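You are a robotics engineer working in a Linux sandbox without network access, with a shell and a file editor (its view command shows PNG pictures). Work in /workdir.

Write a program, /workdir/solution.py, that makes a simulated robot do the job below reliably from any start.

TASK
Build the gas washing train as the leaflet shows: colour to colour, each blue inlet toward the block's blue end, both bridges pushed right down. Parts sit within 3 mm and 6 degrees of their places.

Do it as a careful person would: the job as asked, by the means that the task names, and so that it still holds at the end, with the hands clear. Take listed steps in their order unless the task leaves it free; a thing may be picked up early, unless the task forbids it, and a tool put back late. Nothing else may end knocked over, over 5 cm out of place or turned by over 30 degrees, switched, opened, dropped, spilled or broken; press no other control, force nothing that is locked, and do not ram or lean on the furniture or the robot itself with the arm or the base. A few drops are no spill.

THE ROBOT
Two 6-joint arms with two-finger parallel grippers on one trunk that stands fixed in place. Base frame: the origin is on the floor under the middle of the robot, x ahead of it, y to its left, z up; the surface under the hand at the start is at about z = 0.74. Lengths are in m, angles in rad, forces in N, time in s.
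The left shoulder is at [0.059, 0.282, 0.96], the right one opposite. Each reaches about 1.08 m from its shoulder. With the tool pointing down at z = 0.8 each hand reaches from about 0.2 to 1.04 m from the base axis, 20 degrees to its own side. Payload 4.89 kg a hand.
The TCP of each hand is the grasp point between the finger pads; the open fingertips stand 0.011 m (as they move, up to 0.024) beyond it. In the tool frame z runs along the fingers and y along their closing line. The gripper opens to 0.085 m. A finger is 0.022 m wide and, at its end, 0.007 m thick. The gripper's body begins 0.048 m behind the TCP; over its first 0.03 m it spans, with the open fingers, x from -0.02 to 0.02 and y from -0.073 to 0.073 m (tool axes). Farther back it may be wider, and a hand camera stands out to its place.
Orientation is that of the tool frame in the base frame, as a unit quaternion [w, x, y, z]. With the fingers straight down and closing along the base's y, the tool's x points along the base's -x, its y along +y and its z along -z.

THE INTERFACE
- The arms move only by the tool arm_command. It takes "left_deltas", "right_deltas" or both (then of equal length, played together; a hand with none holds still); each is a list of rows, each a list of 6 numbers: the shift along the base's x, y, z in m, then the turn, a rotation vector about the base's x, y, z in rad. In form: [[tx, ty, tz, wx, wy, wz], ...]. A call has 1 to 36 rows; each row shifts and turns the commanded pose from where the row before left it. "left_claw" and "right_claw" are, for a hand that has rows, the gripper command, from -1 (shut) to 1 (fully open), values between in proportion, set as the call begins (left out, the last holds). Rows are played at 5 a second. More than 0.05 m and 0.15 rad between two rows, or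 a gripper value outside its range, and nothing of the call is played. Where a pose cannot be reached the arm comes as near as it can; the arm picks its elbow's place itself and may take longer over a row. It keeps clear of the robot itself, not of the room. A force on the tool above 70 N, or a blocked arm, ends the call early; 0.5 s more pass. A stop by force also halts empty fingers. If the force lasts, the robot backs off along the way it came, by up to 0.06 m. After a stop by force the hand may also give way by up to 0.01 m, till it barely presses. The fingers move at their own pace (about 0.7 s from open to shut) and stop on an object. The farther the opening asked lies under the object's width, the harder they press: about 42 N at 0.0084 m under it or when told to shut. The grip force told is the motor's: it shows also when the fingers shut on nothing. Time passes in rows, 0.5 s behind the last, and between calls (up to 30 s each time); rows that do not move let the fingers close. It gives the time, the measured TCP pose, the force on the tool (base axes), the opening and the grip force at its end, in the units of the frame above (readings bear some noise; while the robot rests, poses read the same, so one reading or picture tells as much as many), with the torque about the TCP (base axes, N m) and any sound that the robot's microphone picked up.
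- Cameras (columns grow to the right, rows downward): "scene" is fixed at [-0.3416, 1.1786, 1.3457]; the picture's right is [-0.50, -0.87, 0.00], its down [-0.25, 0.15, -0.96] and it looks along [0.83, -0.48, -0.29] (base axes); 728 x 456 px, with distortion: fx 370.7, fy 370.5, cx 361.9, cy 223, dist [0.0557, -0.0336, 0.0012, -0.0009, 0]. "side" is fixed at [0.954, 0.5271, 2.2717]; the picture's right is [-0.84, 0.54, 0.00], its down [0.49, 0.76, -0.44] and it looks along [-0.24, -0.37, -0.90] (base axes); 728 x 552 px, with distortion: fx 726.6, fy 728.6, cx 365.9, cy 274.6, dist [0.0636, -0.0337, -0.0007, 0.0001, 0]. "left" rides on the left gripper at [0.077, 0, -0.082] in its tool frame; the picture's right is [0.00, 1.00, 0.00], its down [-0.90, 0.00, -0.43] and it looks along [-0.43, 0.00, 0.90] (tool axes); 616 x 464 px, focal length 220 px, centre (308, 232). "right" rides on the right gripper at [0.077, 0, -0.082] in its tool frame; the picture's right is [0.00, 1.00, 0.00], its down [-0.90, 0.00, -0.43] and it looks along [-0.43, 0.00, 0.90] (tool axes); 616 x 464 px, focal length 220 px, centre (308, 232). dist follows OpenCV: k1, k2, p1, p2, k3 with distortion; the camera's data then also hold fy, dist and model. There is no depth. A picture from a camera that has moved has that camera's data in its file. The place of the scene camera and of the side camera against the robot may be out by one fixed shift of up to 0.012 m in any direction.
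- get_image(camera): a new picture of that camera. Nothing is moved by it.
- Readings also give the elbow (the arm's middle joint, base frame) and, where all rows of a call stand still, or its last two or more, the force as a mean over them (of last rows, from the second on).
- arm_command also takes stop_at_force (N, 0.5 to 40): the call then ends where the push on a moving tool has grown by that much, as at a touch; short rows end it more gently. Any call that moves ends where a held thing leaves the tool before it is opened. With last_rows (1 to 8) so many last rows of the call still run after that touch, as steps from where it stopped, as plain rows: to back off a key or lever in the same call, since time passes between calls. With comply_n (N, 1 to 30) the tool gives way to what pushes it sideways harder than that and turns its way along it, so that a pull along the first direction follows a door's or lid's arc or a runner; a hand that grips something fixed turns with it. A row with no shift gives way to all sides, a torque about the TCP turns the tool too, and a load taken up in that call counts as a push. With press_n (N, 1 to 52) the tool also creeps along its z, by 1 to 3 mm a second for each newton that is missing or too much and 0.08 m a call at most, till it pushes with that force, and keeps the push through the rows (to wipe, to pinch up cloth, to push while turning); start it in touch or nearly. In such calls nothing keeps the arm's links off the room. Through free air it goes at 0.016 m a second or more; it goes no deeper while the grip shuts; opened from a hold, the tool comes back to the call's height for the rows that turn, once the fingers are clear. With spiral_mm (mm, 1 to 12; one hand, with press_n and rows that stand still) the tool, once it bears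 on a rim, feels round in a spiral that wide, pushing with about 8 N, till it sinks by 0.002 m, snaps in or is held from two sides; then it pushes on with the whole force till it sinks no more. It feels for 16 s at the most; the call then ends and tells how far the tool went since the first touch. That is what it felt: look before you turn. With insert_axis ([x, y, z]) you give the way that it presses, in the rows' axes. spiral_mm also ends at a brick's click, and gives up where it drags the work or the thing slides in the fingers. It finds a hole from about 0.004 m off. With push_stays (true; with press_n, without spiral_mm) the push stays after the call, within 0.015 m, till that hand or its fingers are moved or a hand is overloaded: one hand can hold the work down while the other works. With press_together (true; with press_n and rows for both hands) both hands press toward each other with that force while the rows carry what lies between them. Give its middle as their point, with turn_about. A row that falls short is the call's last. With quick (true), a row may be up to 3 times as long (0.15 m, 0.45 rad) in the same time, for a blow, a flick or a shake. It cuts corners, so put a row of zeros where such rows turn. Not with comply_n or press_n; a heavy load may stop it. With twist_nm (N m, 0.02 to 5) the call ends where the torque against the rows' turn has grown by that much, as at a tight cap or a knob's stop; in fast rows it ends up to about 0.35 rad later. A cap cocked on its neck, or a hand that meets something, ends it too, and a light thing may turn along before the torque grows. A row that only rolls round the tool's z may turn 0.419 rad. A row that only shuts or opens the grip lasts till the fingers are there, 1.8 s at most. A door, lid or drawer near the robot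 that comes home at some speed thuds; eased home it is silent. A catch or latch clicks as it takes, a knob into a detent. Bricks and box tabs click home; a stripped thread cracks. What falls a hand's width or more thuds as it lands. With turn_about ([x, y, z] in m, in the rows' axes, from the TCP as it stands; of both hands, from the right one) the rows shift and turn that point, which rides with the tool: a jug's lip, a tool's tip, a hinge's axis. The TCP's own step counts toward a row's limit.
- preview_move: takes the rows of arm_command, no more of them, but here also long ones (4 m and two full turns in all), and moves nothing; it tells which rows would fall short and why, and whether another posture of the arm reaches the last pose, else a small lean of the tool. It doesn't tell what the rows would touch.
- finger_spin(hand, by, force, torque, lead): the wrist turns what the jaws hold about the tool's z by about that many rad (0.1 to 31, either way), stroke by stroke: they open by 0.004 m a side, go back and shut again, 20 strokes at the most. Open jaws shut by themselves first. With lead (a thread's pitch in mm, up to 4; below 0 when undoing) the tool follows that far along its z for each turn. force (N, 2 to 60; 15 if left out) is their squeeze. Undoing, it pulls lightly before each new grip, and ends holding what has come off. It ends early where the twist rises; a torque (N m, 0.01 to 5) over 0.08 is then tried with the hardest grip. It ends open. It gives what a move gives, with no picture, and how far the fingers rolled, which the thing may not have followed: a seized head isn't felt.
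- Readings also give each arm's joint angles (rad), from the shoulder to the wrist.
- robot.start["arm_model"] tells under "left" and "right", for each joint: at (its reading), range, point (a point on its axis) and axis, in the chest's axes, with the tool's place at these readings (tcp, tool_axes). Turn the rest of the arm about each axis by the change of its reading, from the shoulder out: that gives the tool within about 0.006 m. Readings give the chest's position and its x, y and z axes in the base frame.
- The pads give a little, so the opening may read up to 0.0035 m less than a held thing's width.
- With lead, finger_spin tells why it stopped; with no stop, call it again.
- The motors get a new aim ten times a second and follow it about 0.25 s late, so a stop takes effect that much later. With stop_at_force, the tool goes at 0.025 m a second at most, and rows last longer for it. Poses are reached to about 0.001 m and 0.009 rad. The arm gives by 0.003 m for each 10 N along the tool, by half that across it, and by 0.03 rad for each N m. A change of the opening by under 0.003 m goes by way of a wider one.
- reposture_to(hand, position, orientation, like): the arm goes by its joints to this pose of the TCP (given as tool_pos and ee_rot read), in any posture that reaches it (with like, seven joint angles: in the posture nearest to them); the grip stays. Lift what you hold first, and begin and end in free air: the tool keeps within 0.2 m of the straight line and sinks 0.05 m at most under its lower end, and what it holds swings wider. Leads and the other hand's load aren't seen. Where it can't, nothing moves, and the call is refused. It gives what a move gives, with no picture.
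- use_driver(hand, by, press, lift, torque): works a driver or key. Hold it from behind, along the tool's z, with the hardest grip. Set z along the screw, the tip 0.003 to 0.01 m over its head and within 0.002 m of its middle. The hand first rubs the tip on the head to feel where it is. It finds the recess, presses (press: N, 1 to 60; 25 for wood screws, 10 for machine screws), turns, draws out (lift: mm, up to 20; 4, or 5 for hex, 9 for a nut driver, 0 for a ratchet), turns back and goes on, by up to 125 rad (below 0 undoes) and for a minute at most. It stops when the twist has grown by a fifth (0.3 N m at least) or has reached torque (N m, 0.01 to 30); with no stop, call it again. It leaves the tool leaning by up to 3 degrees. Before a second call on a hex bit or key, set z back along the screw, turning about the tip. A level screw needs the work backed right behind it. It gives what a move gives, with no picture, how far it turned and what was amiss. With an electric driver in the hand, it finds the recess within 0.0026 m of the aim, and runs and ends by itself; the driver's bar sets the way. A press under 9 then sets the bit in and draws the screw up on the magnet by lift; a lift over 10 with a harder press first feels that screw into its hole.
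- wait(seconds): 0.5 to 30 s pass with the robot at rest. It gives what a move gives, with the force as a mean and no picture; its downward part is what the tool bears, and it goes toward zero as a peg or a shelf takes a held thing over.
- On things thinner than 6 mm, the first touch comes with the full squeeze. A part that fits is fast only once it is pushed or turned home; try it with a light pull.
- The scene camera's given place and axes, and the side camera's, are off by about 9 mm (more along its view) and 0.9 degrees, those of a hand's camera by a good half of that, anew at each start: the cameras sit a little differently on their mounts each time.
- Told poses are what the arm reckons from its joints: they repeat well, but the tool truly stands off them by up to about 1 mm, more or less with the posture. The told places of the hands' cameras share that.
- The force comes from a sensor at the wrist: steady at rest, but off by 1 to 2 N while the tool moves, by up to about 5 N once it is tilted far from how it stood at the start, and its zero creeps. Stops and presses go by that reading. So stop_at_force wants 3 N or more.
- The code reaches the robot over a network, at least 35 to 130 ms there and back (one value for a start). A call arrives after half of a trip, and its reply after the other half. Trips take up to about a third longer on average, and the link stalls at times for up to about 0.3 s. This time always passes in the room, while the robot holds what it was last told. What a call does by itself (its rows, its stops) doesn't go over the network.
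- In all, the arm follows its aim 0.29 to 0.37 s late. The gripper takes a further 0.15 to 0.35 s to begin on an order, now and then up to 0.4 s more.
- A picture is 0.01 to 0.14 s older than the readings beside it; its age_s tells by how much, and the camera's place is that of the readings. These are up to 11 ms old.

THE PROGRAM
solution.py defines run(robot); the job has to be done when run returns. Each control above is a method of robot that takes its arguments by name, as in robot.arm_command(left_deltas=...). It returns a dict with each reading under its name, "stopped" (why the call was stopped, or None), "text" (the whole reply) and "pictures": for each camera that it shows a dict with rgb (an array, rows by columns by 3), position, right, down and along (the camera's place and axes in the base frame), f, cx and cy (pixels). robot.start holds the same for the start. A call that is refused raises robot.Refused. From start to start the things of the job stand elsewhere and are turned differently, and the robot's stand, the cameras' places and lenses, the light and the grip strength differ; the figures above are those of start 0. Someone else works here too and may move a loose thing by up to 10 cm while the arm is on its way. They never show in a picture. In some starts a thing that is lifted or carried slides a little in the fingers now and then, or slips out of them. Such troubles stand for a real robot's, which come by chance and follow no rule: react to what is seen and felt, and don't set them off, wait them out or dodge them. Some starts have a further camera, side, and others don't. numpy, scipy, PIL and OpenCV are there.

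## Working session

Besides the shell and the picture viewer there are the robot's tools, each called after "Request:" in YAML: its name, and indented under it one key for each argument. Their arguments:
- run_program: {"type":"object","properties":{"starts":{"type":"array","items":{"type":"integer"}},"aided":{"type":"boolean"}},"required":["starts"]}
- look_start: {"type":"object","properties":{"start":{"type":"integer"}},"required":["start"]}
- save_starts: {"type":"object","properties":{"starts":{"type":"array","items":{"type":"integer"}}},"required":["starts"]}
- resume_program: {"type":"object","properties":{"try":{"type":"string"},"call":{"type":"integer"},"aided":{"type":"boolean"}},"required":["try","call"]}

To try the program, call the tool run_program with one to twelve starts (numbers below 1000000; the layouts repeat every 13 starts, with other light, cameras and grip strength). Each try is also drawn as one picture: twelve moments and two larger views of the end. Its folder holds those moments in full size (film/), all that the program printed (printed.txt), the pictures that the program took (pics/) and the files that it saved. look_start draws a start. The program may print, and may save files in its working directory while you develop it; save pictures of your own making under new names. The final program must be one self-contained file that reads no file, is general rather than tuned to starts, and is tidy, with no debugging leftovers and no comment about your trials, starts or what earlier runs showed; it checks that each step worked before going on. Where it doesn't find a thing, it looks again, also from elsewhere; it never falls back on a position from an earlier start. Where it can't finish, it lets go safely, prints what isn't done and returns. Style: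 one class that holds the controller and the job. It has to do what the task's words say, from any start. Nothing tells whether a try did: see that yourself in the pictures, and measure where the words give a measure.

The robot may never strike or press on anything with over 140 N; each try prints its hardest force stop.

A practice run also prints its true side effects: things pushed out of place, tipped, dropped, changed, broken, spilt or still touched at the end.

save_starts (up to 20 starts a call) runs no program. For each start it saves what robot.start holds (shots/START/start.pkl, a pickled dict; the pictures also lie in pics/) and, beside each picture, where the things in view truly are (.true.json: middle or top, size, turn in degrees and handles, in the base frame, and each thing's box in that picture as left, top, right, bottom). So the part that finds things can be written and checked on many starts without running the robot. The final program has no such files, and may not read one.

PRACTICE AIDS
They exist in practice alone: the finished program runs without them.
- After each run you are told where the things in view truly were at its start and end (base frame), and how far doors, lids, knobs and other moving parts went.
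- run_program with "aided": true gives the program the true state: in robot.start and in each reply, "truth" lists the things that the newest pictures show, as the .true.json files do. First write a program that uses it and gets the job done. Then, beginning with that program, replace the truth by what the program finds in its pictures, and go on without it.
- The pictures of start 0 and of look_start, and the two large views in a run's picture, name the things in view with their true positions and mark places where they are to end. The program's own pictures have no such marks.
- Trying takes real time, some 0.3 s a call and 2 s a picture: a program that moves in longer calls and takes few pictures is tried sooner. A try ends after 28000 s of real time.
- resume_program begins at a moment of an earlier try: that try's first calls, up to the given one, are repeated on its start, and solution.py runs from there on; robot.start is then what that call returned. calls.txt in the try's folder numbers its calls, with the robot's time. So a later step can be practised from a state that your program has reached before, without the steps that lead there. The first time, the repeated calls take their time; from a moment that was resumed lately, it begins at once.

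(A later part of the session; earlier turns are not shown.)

```bash
cd /workdir; cat dev/core.py
```

```text
import functools
import itertools
from types import SimpleNamespace as Record

import cv2
import numpy as np
from scipy import ndimage
from scipy.spatial.transform import Rotation

X, Y, Z = np.eye(3)
MM = 0.001
FREE = 1.0


def frame(rotation=np.eye(3), position=(0, 0, 0)):
    pose = np.eye(4)
    pose[:3, :3] = rotation
    pose[:3, 3] = position
    return pose


def turn(vector):
    return Rotation.from_rotvec(vector).as_matrix()


def shift(vector):
    return frame(position=vector)


def twist(six):
    return frame(turn(six[3:]), six[:3])


def upright(position, yaw):
    return frame(turn(Z * yaw), position)


def yaw_of(pose):
    return np.arctan2(pose[1, 0], pose[0, 0])


def tilt_of(pose):
    return np.arccos(np.clip(pose[2, 2], -1, 1))


def invert(pose):
    return np.linalg.inv(pose)


def apply(pose, points):
    return np.asarray(points) @ pose[:3, :3].T + pose[:3, 3]


def unit(vectors):
    vectors = np.asarray(vectors, float)
    return vectors / (np.linalg.norm(vectors, axis=-1, keepdims=True) + 1e-12)


def ring(count):
    angles = np.arange(count) * 2 * np.pi / count
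    return np.c_[np.cos(angles), np.sin(angles), np.zeros(count)]


def solid(points, sides, skin, pose, tone=None, clear=False):
    """A convex piece: its corners, its faces, closer bounds with bevels, and points spread over its surface."""
    normals = np.vstack([ring(sides), Z, -Z, unit(ring(8) + Z), unit(ring(8) - Z), ring(4) @ turn(Z * np.pi / 4)])
    points, normals = apply(pose, points), normals @ pose[:3, :3].T
    centre, bounds = (points.min(0) + points.max(0)) / 2, np.c_[normals, -(points @ normals.T).max(0)]
    return Record(points=points, planes=bounds[:sides + 2], bounds=bounds, skin=apply(pose, skin), tone=tone,
                  clear=clear, centre=centre, radius=np.linalg.norm(points - centre, axis=1).max())


def lathe(profile, x=0.0, y=0.0, z=0.0, lean=0.0, tone=None, clear=False):
    """A round piece from (radius, height) pairs in millimetres, its axis leaning toward x."""
    radii, heights = np.array(profile).T * MM
    points = np.vstack([ring(36) * radius + Z * height for radius, height in zip(radii, heights)])
    skin = np.vstack([ring(int(radii.max() / MM) + 2) * np.interp(height, heights, radii) + Z * height
                      for height in np.linspace(heights[0], heights[-1], int(np.ptp(heights) / (6 * MM)) + 2)])
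    return solid(points, 12, skin, frame(turn(Y * np.radians(lean)), np.array([x, y, z]) * MM), tone, clear)


def box(xs, ys, zs, pose=np.eye(4)):
    points = np.array(list(itertools.product(xs, ys, zs))) * MM
    return solid(points, 4, points, pose)


def edge_marks(corners, tone=None, normal=Z, closed=True, step=4.0):
    """Samples of a flat outline that runs anticlockwise round its normal: point, way out, normal."""
    corners = np.array(corners, float)
    rows = []
    for a, b in list(zip(corners, np.roll(corners, -1, 0)))[:None if closed else -1]:
        count = max(1, int(np.linalg.norm(b - a) / step))
        out = unit(np.cross(b - a, normal))
        rows += [np.r_[(a + (b - a) * (i + 0.5) / count) * MM, out, normal] for i in range(count)]
    return Record(rows=np.array(rows), tone=tone)


def rectangle_marks(xs, ys, z, tone=None, step=4.0):
    return edge_marks([(xs[i], ys[j], z) for i, j in ((0, 0), (1, 0), (1, 1), (0, 1))], tone, step=step)


def circle_marks(x, y, z, radius, tone=None, count=24):
    out = ring(count)
    return Record(rows=np.c_[(out * radius + (x, y, z)) * MM, out, np.tile(Z, (count, 1))], tone=tone)


def band_marks(radius, zs, tone, count=72):
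    out = ring(count)
    rows = [np.c_[(out * radius + Z * z) * MM, np.tile(way, (count, 1)), out] for z, way in zip(zs, (-Z, Z))]
    return Record(rows=np.vstack(rows), tone=tone)


def ramp(values, low, high):
    return np.clip((values - low) / (high - low), 0, 1)


def white_gains(rgb):
    pixels = cv2.blur(rgb, (5, 5)).reshape(-1, 3).astype(np.float32)
    top, low = pixels.max(1), pixels.min(1)
    pixels = pixels[(top < 245) & (top > 60) & (top - low < 0.22 * top)]
    if len(pixels) < 500:
        return np.ones(3, np.float32)
    bright = pixels[pixels[:, 1] >= np.quantile(pixels[:, 1], 0.85)]
    white = np.median(bright, axis=0)
    return np.clip(white.mean() / white, 0.85, 1.18).astype(np.float32)


def tone_maps(image):
    hue, sat, val = cv2.split(cv2.cvtColor(cv2.GaussianBlur(image, (0, 0), 0.6), cv2.COLOR_RGB2HSV))
    lit = ramp(sat * val, 12, 24)

    def near(middle, width):
        return ramp(np.abs((hue - middle + 180) % 360 - 180), width + 8, width)

    maps = {"red": near(2, 14) * ramp(sat, 0.28, 0.45) * lit,
            "yellow": near(47, 10) * ramp(sat, 0.36, 0.52) * ramp(sat * val, 40, 70),
            "green": near(135, 28) * ramp(sat, 0.18, 0.33) * lit,
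            "blue": near(226, 11) * ramp(sat, 0.42, 0.54) * lit,
            "white": ramp(sat, 0.3, 0.2) * ramp(val, 70, 130) * ramp(image[..., 0] / (image[..., 2] + 1), 0.9, 0.98)}
    return {tone: values.astype(np.float32) for tone, values in maps.items()}


def sample(image, pixels):
    shape = pixels.shape[:-1]
    flat = pixels.reshape(-1, 2).astype(np.float32)
    padded = np.zeros((-(-len(flat) // 512) * 512, 2), np.float32)
    padded[:len(flat)] = flat
    values = cv2.remap(image, padded.reshape(-1, 512, 2), None, cv2.INTER_LINEAR)
    return values.reshape(len(padded), *image.shape[2:])[:len(flat)].reshape(shape + image.shape[2:])


def camera_pose(view):
    return view.told @ view.trim


def project(view, local):
    depth = np.maximum(local[..., 2:], 0.01)
    return local[..., :2] / depth * view.focal + view.centre


def pixels_of(view, points):
    return project(view, apply(invert(camera_pose(view)), points))


def hidden(eye, points, parts, skip=None):
    """Which points have an opaque solid of the parts between themselves and the eye."""
    result = np.zeros(len(points), bool)
    for part in parts:
        back = invert(part.pose)
        start, rays = apply(back, eye), (points - eye) @ part.pose[:3, :3]
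        lengths = np.linalg.norm(rays, axis=1)
        for body in part.solids:
            if body.clear or body is skip:
                continue
            to_centre = body.centre - start
            along = rays @ to_centre / lengths
            close = np.flatnonzero(to_centre @ to_centre - along ** 2 < body.radius ** 2)
            if not len(close):
                continue
            height = body.planes[:, :3] @ start + body.planes[:, 3] + 0.3 * MM
            slope = rays[close] @ body.planes[:, :3].T
            crossing = -height / np.where(np.abs(slope) < 1e-9, 1e-9, slope)
            enter = np.where(slope < -1e-9, crossing, 0).max(1)
            leave = np.where(slope >= -1e-9, crossing, 9).min(1)
            result[close] |= (enter < leave) & (enter < 1 - 0.5 * MM / lengths[close])
    return result


def outlines(part, view, others):
    """Visible edge samples of a part: (tone, points in the base frame, pixels, normals in the picture)."""
    camera = camera_pose(view)
    eye, to_camera = camera[:3, 3], invert(camera) @ part.pose
    groups = []
    for body in part.solids:
        local = apply(to_camera, body.points)
        if body.tone is None or local[:, 2].min() < 0.02:
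            continue
        flat = project(view, local)
        order = cv2.convexHull(flat.astype(np.float32), returnPoints=False)[:, 0]
        order = np.r_[order, order[0]]
        steps = np.diff(flat[order], axis=0)
        run = np.r_[0, np.cumsum(np.linalg.norm(steps, axis=1) + 1e-9)]
        count = int(np.clip(run[-1] / 2.0, 8, 70))
        at = (np.arange(count) + 0.5) * run[-1] / count
        side = np.searchsorted(run, at) - 1
        share = ((at - run[side]) / (run[side + 1] - run[side]))[:, None]
        points = body.points[order[side]] * (1 - share) + body.points[order[side + 1]] * share
        groups.append((body, body.tone, points, unit(steps[side][:, ::-1] * (1, -1))))
    for marks in part.marks:
        points, out, normal = np.split(marks.rows, 3, axis=1)
        facing = np.sum(unit(apply(invert(part.pose), eye) - points) * normal, axis=1) > 0.25
        facing &= apply(to_camera, points)[:, 2] > 0.03
        points, out, normal = points[facing], out[facing], normal[facing]
        here, across, along = (project(view, apply(to_camera, points + step * MM))
                               for step in (0, out, np.cross(normal, out)))
        normals = unit((along - here)[:, ::-1] * (1, -1))
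        normals *= np.sign(np.sum(normals * (across - here), axis=1, keepdims=True))
        groups.append((None, marks.tone, points, normals))
    found = []
    for body, tone, points, normals in groups:
        if not len(points):
            continue
        points = apply(part.pose, points)
        pixels = pixels_of(view, points)
        keep = sample(view.open, pixels) > 0.99
        keep[keep] = ~hidden(eye, points[keep], others + [part] * (part.kind != "bottle"), body)
        if keep.any():
            found.append((tone, points[keep], pixels[keep], normals[keep]))
    return found


def find_edges(view, tone, pixels, normals, reach):
    """Along each normal, the offset in pixels of the best edge of that tone, and its strength."""
    offsets = np.arange(-reach - 2.5, reach + 2.51, 0.5)
    line = pixels[:, None] + normals[:, None] * offsets[:, None]
    colours = sample(view.image, line)
    contrast = np.linalg.norm(colours[:, 7:-3] - colours[:, 3:-7], axis=2)
    strength = contrast / (contrast + 25)
    if tone not in (None, "any"):
        inside = sample(view.maps[tone], line)
        drop = inside[:, 2:-8] - inside[:, 8:-2]
        if tone == "white":
            brighter = colours[:, 3:-7].min(2) > colours[:, 7:-3].min(2)
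            drop = np.maximum(drop, 0.7 * inside[:, 2:-8] * brighter)
        strength = strength * np.clip(drop, 0, 1)
    best = np.argmax(strength * np.exp(-0.5 * (offsets[5:-5] / (reach + 0.5)) ** 2), axis=1)
    rows = np.arange(len(best))
    window = colours[rows[:, None], best[:, None] + np.arange(11)]
    slopes = np.diff(window, axis=1)
    slopes = np.maximum(np.einsum("nkc,nc->nk", slopes, unit(slopes[:, 3:7].sum(1))), 0)
    slopes = np.maximum(slopes - 0.3 * slopes[:, 2:8].max(1, keepdims=True), 0) * (0.3, 0.7, 1, 1, 1, 1, 1, 1, 0.7, 0.3)
    fine = slopes @ (np.arange(10) - 4.5) / (slopes.sum(1) + 1e-6) * 0.5
    return offsets[best + 5] + fine, strength[rows, best]


def refine(parts, views, others=(), reaches=(5, 3, 2, 1.5), trim=None):
    """Fits the parts' poses to the edges in the views; with trim, a camera's mount too.

    part.slack holds how far each of its six freedoms may go, in the axes part.basis.
    Each part gets .support, the share of its visible outline that lies on an edge."""
    count = 6 * len(parts) + 6
    slack = np.concatenate([part.slack for part in parts] + [[6 * MM] * 3 + [0.012] * 3])
    stiffness = 1 / np.maximum(slack, 1e-7) ** 2
    total = np.zeros(count)
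    for reach in reaches:
        rows, misses, weights, owners = [], [], [], []
        for view in views:
            camera = camera_pose(view)
            for index, part in enumerate(parts):
                rest = [other for other in list(parts) + list(others) if other is not part]
                basis = part.pose @ part.basis
                for tone, points, pixels, normals in outlines(part, view, rest):
                    miss, strength = find_edges(view, tone, pixels, normals, reach)
                    local = apply(invert(camera), points)
                    pull = np.c_[normals, -np.sum(normals * local[:, :2], axis=1) / local[:, 2]]
                    pull *= view.focal / local[:, 2:]
                    own = pull @ camera[:3, :3].T @ basis[:3, :3]
                    row = np.zeros((len(points), count))
                    row[:, 6 * index:6 * index + 6] = np.c_[own, np.cross(apply(invert(basis), points), own)]
                    if view.trim is trim:
                        row[:, -6:] = -np.c_[pull, np.cross(local, pull)]
                    rows.append(row)
                    misses.append(miss)
                    weights.append(ramp(strength, 0.12, 0.45) * (0.6 if tone in ("white", "any", None) else 1))
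                    owners.append(np.full(len(points), index))
        if not rows:
            for part in parts:
                part.support, part.samples = 0.0, 0
            return
        rows, misses, weights, owners = (np.concatenate(a) for a in (rows, misses, weights, owners))
        step = np.zeros(count)
        for scale in np.array([1.0, 0.6, 0.4, 0.3, 0.3]) * reach:
            robust = weights / (1 + ((misses - rows @ step) / scale) ** 2) ** 2
            step = np.linalg.solve(rows.T @ (rows * robust[:, None]) + np.diag(stiffness),
                                   rows.T @ (robust * misses) - stiffness * total)
        total += step
        on_edge = (np.abs(misses - rows @ step) < 1.0) & (weights > 0.2)
        for index, part in enumerate(parts):
            part.pose = part.pose @ part.basis @ twist(step[6 * index:6 * index + 6]) @ invert(part.basis)
            part.samples = int(np.sum(owners == index))
            part.support = on_edge[owners == index].sum() / max(part.samples, 1)
        if trim is not None:
            trim[:] = trim @ twist(step[-6:])
```

```bash
cd /workdir; cat dev/kin.py dev/parts.py dev/search.py
```

```text
from core import *


def arm_of(model, chest):
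    """Link lengths of an arm, and the mirror that makes a right arm of it."""
    points, axes = np.array(model["point"]) + chest, np.array(model["axis"])
    across = axes[1]

    def planar(a, b):
        return np.linalg.norm(np.cross(b - a, across))

    tcp = np.array(model["tcp"]) + chest
    tool_z = np.array(model["tool_axes"])[:, 2]
    wrist_link = np.linalg.norm(np.cross(points[6] - points[5], tool_z))
    hand = (tcp - points[5]) @ tool_z
    mirror = np.array([1.0, axes[0][2], 1.0])
    return Record(base=points[0] * mirror, mirror=mirror, offset=abs((points[5] - points[0]) @ across),
                  upper=planar(points[1], points[3]), fore=planar(points[3], points[4]),
                  wrist=wrist_link, hand=hand, limits=np.delete(np.array(model["range"]), 2, 0))


def joints_for(arm, poses):
    """Joint angles for tool poses, elbow up; not-a-number where a pose is out of reach."""
    tool_x, tool_z = poses[..., :3, 0] * arm.mirror, poses[..., :3, 2] * arm.mirror
    wrist = poses[..., :3, 3] * arm.mirror - arm.hand * tool_z - arm.base
    with np.errstate(invalid="ignore"):
        pan = np.arctan2(wrist[..., 1], wrist[..., 0]) - np.arcsin(arm.offset / np.hypot(wrist[..., 0], wrist[..., 1]))
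        out = np.stack([np.cos(pan), np.sin(pan), 0 * pan], -1)
        across = np.cross(Z, out)
        link = unit(np.cross(tool_z, across))
        reach = np.sum((wrist - arm.wrist * link) * out, -1)
        rise = (wrist - arm.wrist * link)[..., 2]
        elbow = np.arccos((reach ** 2 + rise ** 2 - arm.upper ** 2 - arm.fore ** 2) / (2 * arm.upper * arm.fore))
        lift = np.arctan2(reach, rise) - np.arctan2(arm.fore * np.sin(elbow), arm.upper + arm.fore * np.cos(elbow))
        pitch = np.arctan2(-link[..., 2], np.sum(link * out, -1))
        swing = np.arccos(np.sum(tool_z * across, -1))
        roll = np.arctan2(np.sum(tool_x * np.cross(link, tool_z), -1), -np.sum(tool_x * link, -1))
    return np.stack([pan, lift, elbow, lift + elbow - pitch, swing, roll], -1)


def arm_shape(arm, joints):
    """Tool poses, and the places of shoulder, elbow (two sides), forearm end, wrist corner and wrist."""
    pan, lift, elbow, bend, swing, roll = np.moveaxis(joints[..., None], -2, 0)
    out = np.concatenate([np.cos(pan), np.sin(pan), 0 * pan], -1)
    across = np.cross(Z, out)
    pitch = lift + elbow - bend
    link = np.cos(pitch) * out - np.sin(pitch) * Z
    knee = arm.base + arm.upper * (np.sin(lift) * out + np.cos(lift) * Z)
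    end = knee + arm.fore * (np.sin(lift + elbow) * out + np.cos(lift + elbow) * Z)
    side = arm.offset * across
    wrist = end + side + arm.wrist * link
    tool_z = np.cos(swing) * across + np.sin(swing) * np.cross(across, link)
    tool_x = -np.cos(roll) * link + np.sin(roll) * np.cross(link, tool_z)
    tool_x, tool_z, tcp = (vector * arm.mirror for vector in (tool_x, tool_z, wrist + arm.hand * tool_z))
    poses = np.zeros(joints.shape[:-1] + (4, 4))
    poses[..., :3, :] = np.stack([tool_x, np.cross(tool_z, tool_x), tool_z, tcp], -1)
    poses[..., 3, 3] = 1
    return poses, np.stack([arm.base + side, knee + side, knee, end, end + side, wrist], -2) * arm.mirror


def finger_reach(width):
    """How far the fingertips stand beyond the TCP at an opening."""
    return np.sqrt(0.0575 ** 2 - (width / 2 - 0.0057) ** 2) - 0.033
from kin import *

COLOURS = ("red", "yellow", "green")
TONES = COLOURS + ("blue", "white")
TABLE = 0.74
SURVEY_HEIGHT = 0.32
CARRY_HEIGHT = 0.12
BACK_OFF = 0.075
PATIENCE = 14
MOST_LEAN = 1.6
CAMERA_MOUNT = frame(turn(Y * -0.445) @ turn(Z * np.pi / 2), (0.077, 0, -0.082))
BRIDGE_SEAT = 38.5
STEP_SCALE = np.array([1, 1, 1, 0.2, 0.2, 0.2])
PITCH, BLOCK_TOP, SOCKET_FLOOR = 76, 34, 9
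BOTTLE_TOP, NIPPLE_X, NIPPLE_TOP, SLEEVE_X = 105.7, 17, 52, 21
DIP_TUBE = {"red": 45, "yellow": 85, "green": 85}
ANY_POSE = np.full(6, FREE)
STANDING = np.array([FREE, FREE, 0.3 * MM, 0, 0, FREE])


def moved(part, pose, slack=None):
    """A copy of a part to try another pose with."""
    return Record(**{**vars(part), "pose": pose, "slack": part.slack if slack is None else np.array(slack, float)})


def new_part(kind, solids, marks=(), colour=None, **more):
    part = Record(kind=kind, colour=colour, name=f"{colour} {kind}" if colour else kind, solids=solids,
                  marks=list(marks), pose=None, basis=np.eye(4), slack=np.array(ANY_POSE), support=0.0, samples=0)
    vars(part).update(more, skin=np.pad(np.vstack([body.skin for body in solids]), ((0, 0), (0, 1))))
    return part


def block_model():
    top = BLOCK_TOP
    marks = [edge_marks([(-106, -38, top), (122, -38, top), (122, 38, top), (-106, 38, top)], closed=False),
             edge_marks([(-106.2, -35, top), (-106.2, 35, top)], "blue", closed=False, step=3)]
    for index, colour in enumerate(COLOURS):
        x = (index - 1) * PITCH
        marks += [circle_marks(x, 0, top, 21.5), circle_marks(x, -29.7, top, 5.2, colour, 16)]
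    return new_part("block", [box((-126, 122), (-38, 38), (0, top))], marks, slack=STANDING, needs=0.8)


def rack_model():
    solids = [box((-62.5, 62.5), (-85, 85), (0, 12)), box((-62.5, -6.5), (-85, 85), (82, 100))]
    solids += [box((-62.5, -6.5), ys, (12, 82)) for ys in ((-85, -79), (79, 85))]
    solids += [lathe([(3, 12), (3, 34)], x=43.5, y=y, clear=True) for y in (-61, -19, 19, 61)]
    marks = [rectangle_marks((-62.5, -6.5), (-85, 85), 100),
             edge_marks([(-6.5, -85, 12), (62.5, -85, 12), (62.5, 85, 12), (-6.5, 85, 12)], closed=False)]
    marks += [circle_marks(-34.5, y, 100, 13) for y in (-56, 0, 56)]
    return new_part("rack", solids, marks, slack=STANDING, needs=0.7)


def leaflet_model():
    corners = np.array([(-210, -96, 3), (210, -96, 3), (210, 45, 263), (-210, 45, 263)])
    slope = unit(corners[2] - corners[1])
    sheet = frame(np.c_[X, slope, np.cross(X, slope)], corners[:2].mean(0) * MM)
    solids = [box((-212, 212), (0, 299), (-6, 0), pose=sheet), box((-210, 210), (-96, 96), (0, 2))]
    marks = [edge_marks(corners, "white", sheet[:3, 2], step=12)]
    return new_part("leaflet", solids, marks, slack=STANDING, needs=0.6)


def probes(tone, weight, *rings):
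    """Places that should (weight above 0) or should not show a tone, as rings of x, radius, z and count."""
    points = np.vstack([ring(count) * radius + (x, 0, z) for x, radius, z, count in rings]) * MM
    return Record(tone=tone, points=points, weight=weight / len(points))


def bottle_model(colour):
    solids = [lathe([(20.8, 0), (20.8, 76)]), lathe([(17, 76), (17, BOTTLE_TOP)])]
    signs = [probes(colour, 1, (0, 20.8, 61, 16)), probes(colour, -0.5, (0, 0, 61, 1)),
             probes(colour, -0.7, (0, 33, 61, 8), (0, 20.8, 40, 8), (0, 20.8, 82, 8))]
    return new_part("bottle", solids, [band_marks(20.8, (53.2, 68.5), colour)], colour, signs=signs, tone=colour,
                    anchor=np.array([0, 0, 61 * MM]), blob=14 * MM, needs=0.45, overlap=25 * MM, play=1.2 * MM, entries=(0.033,))


def head_model(colour):
    nipple = [(3.87, NIPPLE_TOP - 1.8), (2.9, NIPPLE_TOP - 0.3)]
    solids = [lathe([(16.8, 0), (16.8, 14), (14.8, 15.9)], tone=colour),
              lathe([(10.3, -21), (11.8, -18), (12.25, 0)], tone="white"),
              lathe([(3.87, 32)] + nipple, x=NIPPLE_X, tone="white"),
              lathe([(3.87, 35.5)] + nipple, x=-NIPPLE_X, tone="blue"),
              lathe([(5.95, 30.3), (5.95, 35.5)], x=-NIPPLE_X, tone="blue"),
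              lathe([(4.5 if colour == "green" else 3.2, -DIP_TUBE[colour]), (3.2, -21)], clear=True)]
    for side in (-1, 1):
        solids += [lathe([(4, 0), (4, 17)], x=side * 4.5, z=16, lean=side * 45, clear=True),
                   lathe([(4, 26.5), (4, 32)], x=side * NIPPLE_X, clear=True)]
    signs = [probes(colour, 1, (0, 13, 8, 8)), probes(colour, -0.5, (0, 9, -8, 4), (0, 9, 24, 4), (0, 24, 8, 8)),
             probes("blue", 1, (-NIPPLE_X, 0, 33, 1), (-NIPPLE_X, 0, 40, 1), (-NIPPLE_X, 0, 47, 1)),
             probes("blue", -0.7, (-NIPPLE_X, 13, 40, 4)),
             probes("white", 0.3, (NIPPLE_X, 0, 37, 1), (NIPPLE_X, 0, 47, 1)), probes("white", 0.3, (0, 7, -12, 4))]
    return new_part("head", solids, (), colour, signs=signs, tone=colour, anchor=np.array([0, 0, 8 * MM]),
                    blob=7 * MM, needs=0.52, overlap=21 * MM, play=1 * MM,
                    entries=((DIP_TUBE[colour] + 14) * MM, 0.028))


def bridge_model():
    solids = [lathe([(7.55, 0), (7.55, 17.5), (5.6, 19.6)], x=side * SLEEVE_X, tone="red") for side in (-1, 1)]
    solids += [lathe([(4.5, 19), (4.5, 40)], x=side * SLEEVE_X, clear=True) for side in (-1, 1)]
    solids += [lathe([(4.5, -22), (4.5, 22)], z=41.3, lean=90, clear=True)]
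    signs = [probes("red", 1, *[(side * SLEEVE_X, 3, z, 3) for side in (-1, 1) for z in (4, 15)]),
             probes("red", -1, *[(side * SLEEVE_X, 15, 9.5, 6) for side in (-1, 1)])]
    return new_part("bridge", solids, signs=signs, tone="red", anchor=np.array([SLEEVE_X, 0, 9.5]) * MM,
                    blob=4 * MM, needs=0.6, overlap=(NIPPLE_TOP - BRIDGE_SEAT) * MM, play=0.45 * MM,
                    entries=(0.02,))
from parts import *


def new_view(picture, trim, gains):
    """A hand camera's picture with its colour maps; .open is 1 where the picture may be used."""
    image = picture["rgb"].astype(np.float32) * gains
    axes = Rotation.from_matrix(np.c_[picture["right"], picture["down"], picture["along"]]).as_matrix()
    return Record(told=frame(axes, picture["position"]), trim=trim, image=image, maps=tone_maps(image),
                  open=np.pad(np.ones(np.subtract(image.shape[:2], 8), np.float32), 4), focal=picture["f"],
                  centre=np.array([picture["cx"], picture["cy"]]) - 0.5)


def mask_out(view, spheres, margin):
    local = apply(invert(camera_pose(view)), spheres[:, :3])
    ahead = local[:, 2] > 0.03
    radii = (spheres[ahead, 3] + margin) * view.focal / local[ahead, 2] + 3
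    for pixel, radius in zip(project(view, local[ahead]).round().astype(int).tolist(), radii.astype(int).tolist()):
        cv2.circle(view.open, pixel, radius, 0, -1)


def new_grid(low, high, step):
    return Record(low=np.array(low[:2], float), step=step,
                  size=tuple(np.ceil((np.array(high[:2]) - low[:2]) / step).astype(int)))


def plan_map(view, image, grid, z):
    """The picture as it falls on the level z; rows run along y and columns along x."""
    to_camera = invert(camera_pose(view))
    local = np.c_[to_camera[:3, :2] * grid.step, apply(to_camera, np.r_[grid.low, z])]
    lens = np.array([[view.focal, 0, view.centre[0]], [0, view.focal, view.centre[1]], [0, 0, 1]])
    return cv2.warpPerspective(image, lens @ local, grid.size, flags=cv2.INTER_LINEAR | cv2.WARP_INVERSE_MAP)


def worth(view):
    """How much each pixel tells about the table top: nothing where it looks level or shows the gripper."""
    rows, columns = np.indices(view.open.shape)
    rays = unit(np.dstack([columns - view.centre[0], rows - view.centre[1], np.full(rows.shape, view.focal)]))
    return (view.open * ramp(-rays @ camera_pose(view)[2, :3], 0.3, 0.6)).astype(np.float32)


def peaks(scores, spread, count):
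    """Indices of the highest local maxima, the best first."""
    found = np.argwhere((scores == ndimage.maximum_filter(scores, spread)) & (scores > 0))
    return found[np.argsort(-scores[tuple(found.T)])[:count]]


def standing_guesses(part, views, low, high, count=4):
    """Likely poses of a thing that stands on the table, from the edges and colours of its marks."""
    grid, fine = new_grid(low, high, 5 * MM), new_grid(np.array(low) - 1.25 * MM, high, 2.5 * MM)
    weights = [worth(view) for view in views]
    border = 50
    levels = {}

    def level(z, tone):
        if (z, tone) not in levels:
            total, seen = 0.0, 0.0
            for view, weight in zip(views, weights):
                share = plan_map(view, weight, grid, TABLE + z)
                if tone:
                    values = plan_map(view, view.maps[tone], fine, TABLE + z)
                    values = cv2.resize(cv2.dilate(values, np.ones((3, 3))), grid.size, interpolation=cv2.INTER_AREA)
                else:
                    plan = plan_map(view, view.image, fine, TABLE + z)
                    along_x, along_y = (cv2.Sobel(plan, -1, *order) / 4 for order in ((1, 0), (0, 1)))
                    doubled = np.dstack([(along_x ** 2 - along_y ** 2).sum(2), 2 * (along_x * along_y).sum(2)])
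                    doubled /= np.linalg.norm(doubled, axis=2, keepdims=True) + 25 ** 2
                    values = cv2.resize(cv2.GaussianBlur(doubled, (0, 0), 1), grid.size, interpolation=cv2.INTER_AREA)
                    values = values[..., 0] + 1j * values[..., 1]
                total, seen = total + values * share, seen + share
            levels[z, tone] = np.pad(total / (seen + 0.5), border)
        return levels[z, tone]

    probes = []
    for marks in part.marks:
        for point, out, _ in marks.rows[::4].reshape(-1, 3, 3):
            if abs(out[2]) < 0.01 or abs(out[0]) < 0.01:
                probes.append((point, np.arctan2(out[1], out[0]), level(round(point[2], 2), None)))
            if marks.tone:
                inside = point - out * (5 * MM)
                probes.append((inside, None, level(round(inside[2], 2), marks.tone)))
    yaws = np.radians(np.arange(0, 360, 4))
    scores = np.zeros((len(yaws),) + grid.size[::-1], np.float32)
    for score, yaw in zip(scores, yaws):
        for point, angle, values in probes:
            column, row = np.round(turn(Z * yaw) @ point / grid.step).astype(int)[:2] + border
            window = values[row:row + grid.size[1], column:column + grid.size[0]]
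            score += window if angle is None else (window * np.complex64(np.exp(-2j * (angle + yaw)))).real
    return [upright(np.r_[grid.low + np.array([column, row]) * grid.step, TABLE], yaws[index])
            for index, row, column in peaks(scores, 9, count)]


def hit_heights(view, parts):
    """For each pixel, the height at which its ray first meets an opaque solid of the parts."""
    camera = camera_pose(view)
    heights = np.zeros(view.open.shape, np.float32)
    for part in parts:
        for body in part.solids:
            if body.clear:
                continue
            flat = pixels_of(view, apply(part.pose, body.points))
            low, high = (np.clip(corner, 0, heights.shape[::-1]).astype(int) for corner in (flat.min(0), flat.max(0) + 2))
            rows, columns = np.mgrid[low[1]:high[1], low[0]:high[0]]
            rays = np.stack([columns - view.centre[0], rows - view.centre[1], 0 * rows + view.focal], -1) @ camera[:3, :3].T
            planes = body.planes @ invert(part.pose)
            slope = (rays @ planes[:, :3].T).astype(np.float32)
            crossing = -np.float32(planes @ camera[:, 3]) / np.where(np.abs(slope) < 1e-6, 1e-6, slope)
            enter = np.where(slope < -1e-6, crossing, 0).max(2)
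            hit = enter < np.where(slope >= -1e-6, crossing, 9).min(2)
            window = heights[low[1]:high[1], low[0]:high[0]]
            window[:] = np.maximum(window, hit * (camera[2, 3] + enter * rays[..., 2]))
    return heights


def tone_volume(views, screens, low, high):
    """How strongly the views that see a place show each tone there; cells are indexed by z, y and x."""
    grid = new_grid(low, high, 3 * MM)
    levels = np.arange(low[2], high[2], grid.step)
    totals = np.zeros((len(levels),) + grid.size[::-1] + (len(TONES) + 1,), np.float32)
    for view in views:
        layers = np.dstack([view.maps[tone] for tone in TONES] + [np.ones_like(view.open)]) * worth(view)[..., None]
        heights = hit_heights(view, screens)
        for total, z in zip(totals, levels):
            total += plan_map(view, layers, grid, z) * (plan_map(view, heights, grid, z) < z)[..., None]
    tones = {tone: totals[..., index] / (totals[..., -1] + 0.7) for index, tone in enumerate(TONES)}
    return Record(low=np.array(low, float), step=grid.step, tones=tones)


def orientations(kind):
    if kind == "bottle":
        return np.array([turn(axis * np.pi / 2) for axis in ring(24)])
    angles = [(yaw, tilt, spin - yaw) for tilt in np.arange(0, 121, 10)
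              for yaw in np.linspace(0, 360, int(36 * np.sin(np.radians(tilt))) + 1, endpoint=False)
              for spin in np.arange(0, 360, 12)]
    return Rotation.from_euler("ZYZ", angles, degrees=True).as_matrix()


def sign_scores(part, volume, rotations, origins):
    scores = 0.0
    for sign in part.signs:
        points = sign.points @ np.swapaxes(rotations, 1, 2) + origins[:, None]
        cells = np.moveaxis((points - volume.low) / volume.step, 2, 0)[::-1]
        scores = scores + sign.weight * ndimage.map_coordinates(volume.tones[sign.tone], cells, order=1).sum(1)
    return scores


def upright_guesses(part, volume, z, count):
    """Likely poses of a part that stands upright with its origin at the height z."""
    level = int(round((z + part.anchor[2] - volume.low[2]) / volume.step))
    if not 0 <= level < len(volume.tones[part.tone]):
        return []
    plan = ndimage.gaussian_filter(volume.tones[part.tone][level], part.blob / volume.step)
    cells = np.argwhere(plan > (0.015 if part.kind == "bottle" else 0.3))
    origins = np.c_[volume.low[:2] + cells[:, ::-1] * volume.step, np.full(len(cells), z)]
    yaws = np.arange(0, 2 * np.pi, 9 if part.kind == "bottle" else 0.2)
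    scores = np.zeros(plan.shape + yaws.shape)
    for index, yaw in enumerate(yaws):
        scores[cells[:, 0], cells[:, 1], index] = sign_scores(part, volume, turn(Z * yaw)[None], origins)
    return [upright(np.r_[volume.low[:2] + np.array([column, row]) * volume.step, z], yaws[index])
            for row, column, index in peaks(scores, 9, count)]


def tumbled_guesses(part, volume, table, count):
    """Likely poses of a part that lies or leans: its orientations are tried round each blob of its colour."""
    coarse = ndimage.uniform_filter(volume.tones[part.tone], 2)[::2, ::2, ::2]
    blobs = peaks(ndimage.gaussian_filter(coarse, part.blob / volume.step / 2, mode="constant"), 3, count + 4)
    rotations = orientations(part.kind)
    drops = (part.skin[:, :3] @ rotations[:, 2].T).min(0)
    nudges = np.array(list(itertools.product((-1, 0, 1), repeat=3))) * part.blob * 0.45
    found = []
    for blob in volume.low + (2 * blobs[:, ::-1] - 0.5) * volume.step:
        origins = blob - rotations @ part.anchor
        scores = sign_scores(part, volume, rotations, origins) - (origins[:, 2] + drops < table - 12 * MM)
        best = np.repeat(np.argsort(-scores)[:150], len(nudges))
        origins = origins[best] + np.resize(nudges, (len(best), 3))
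        scores = sign_scores(part, volume, rotations[best], origins) - (origins[:, 2] + drops[best] < table - 6 * MM)
        for _ in range(3):
            index = np.argmax(scores)
            found.append((scores[index], frame(rotations[best[index]], origins[index])))
            scores[np.einsum("nij,ij->n", rotations[best], rotations[best[index]]) > 2.7] = -9
    return [pose for score, pose in sorted(found, key=lambda entry: -entry[0])[:count] if score > 0.1]
```

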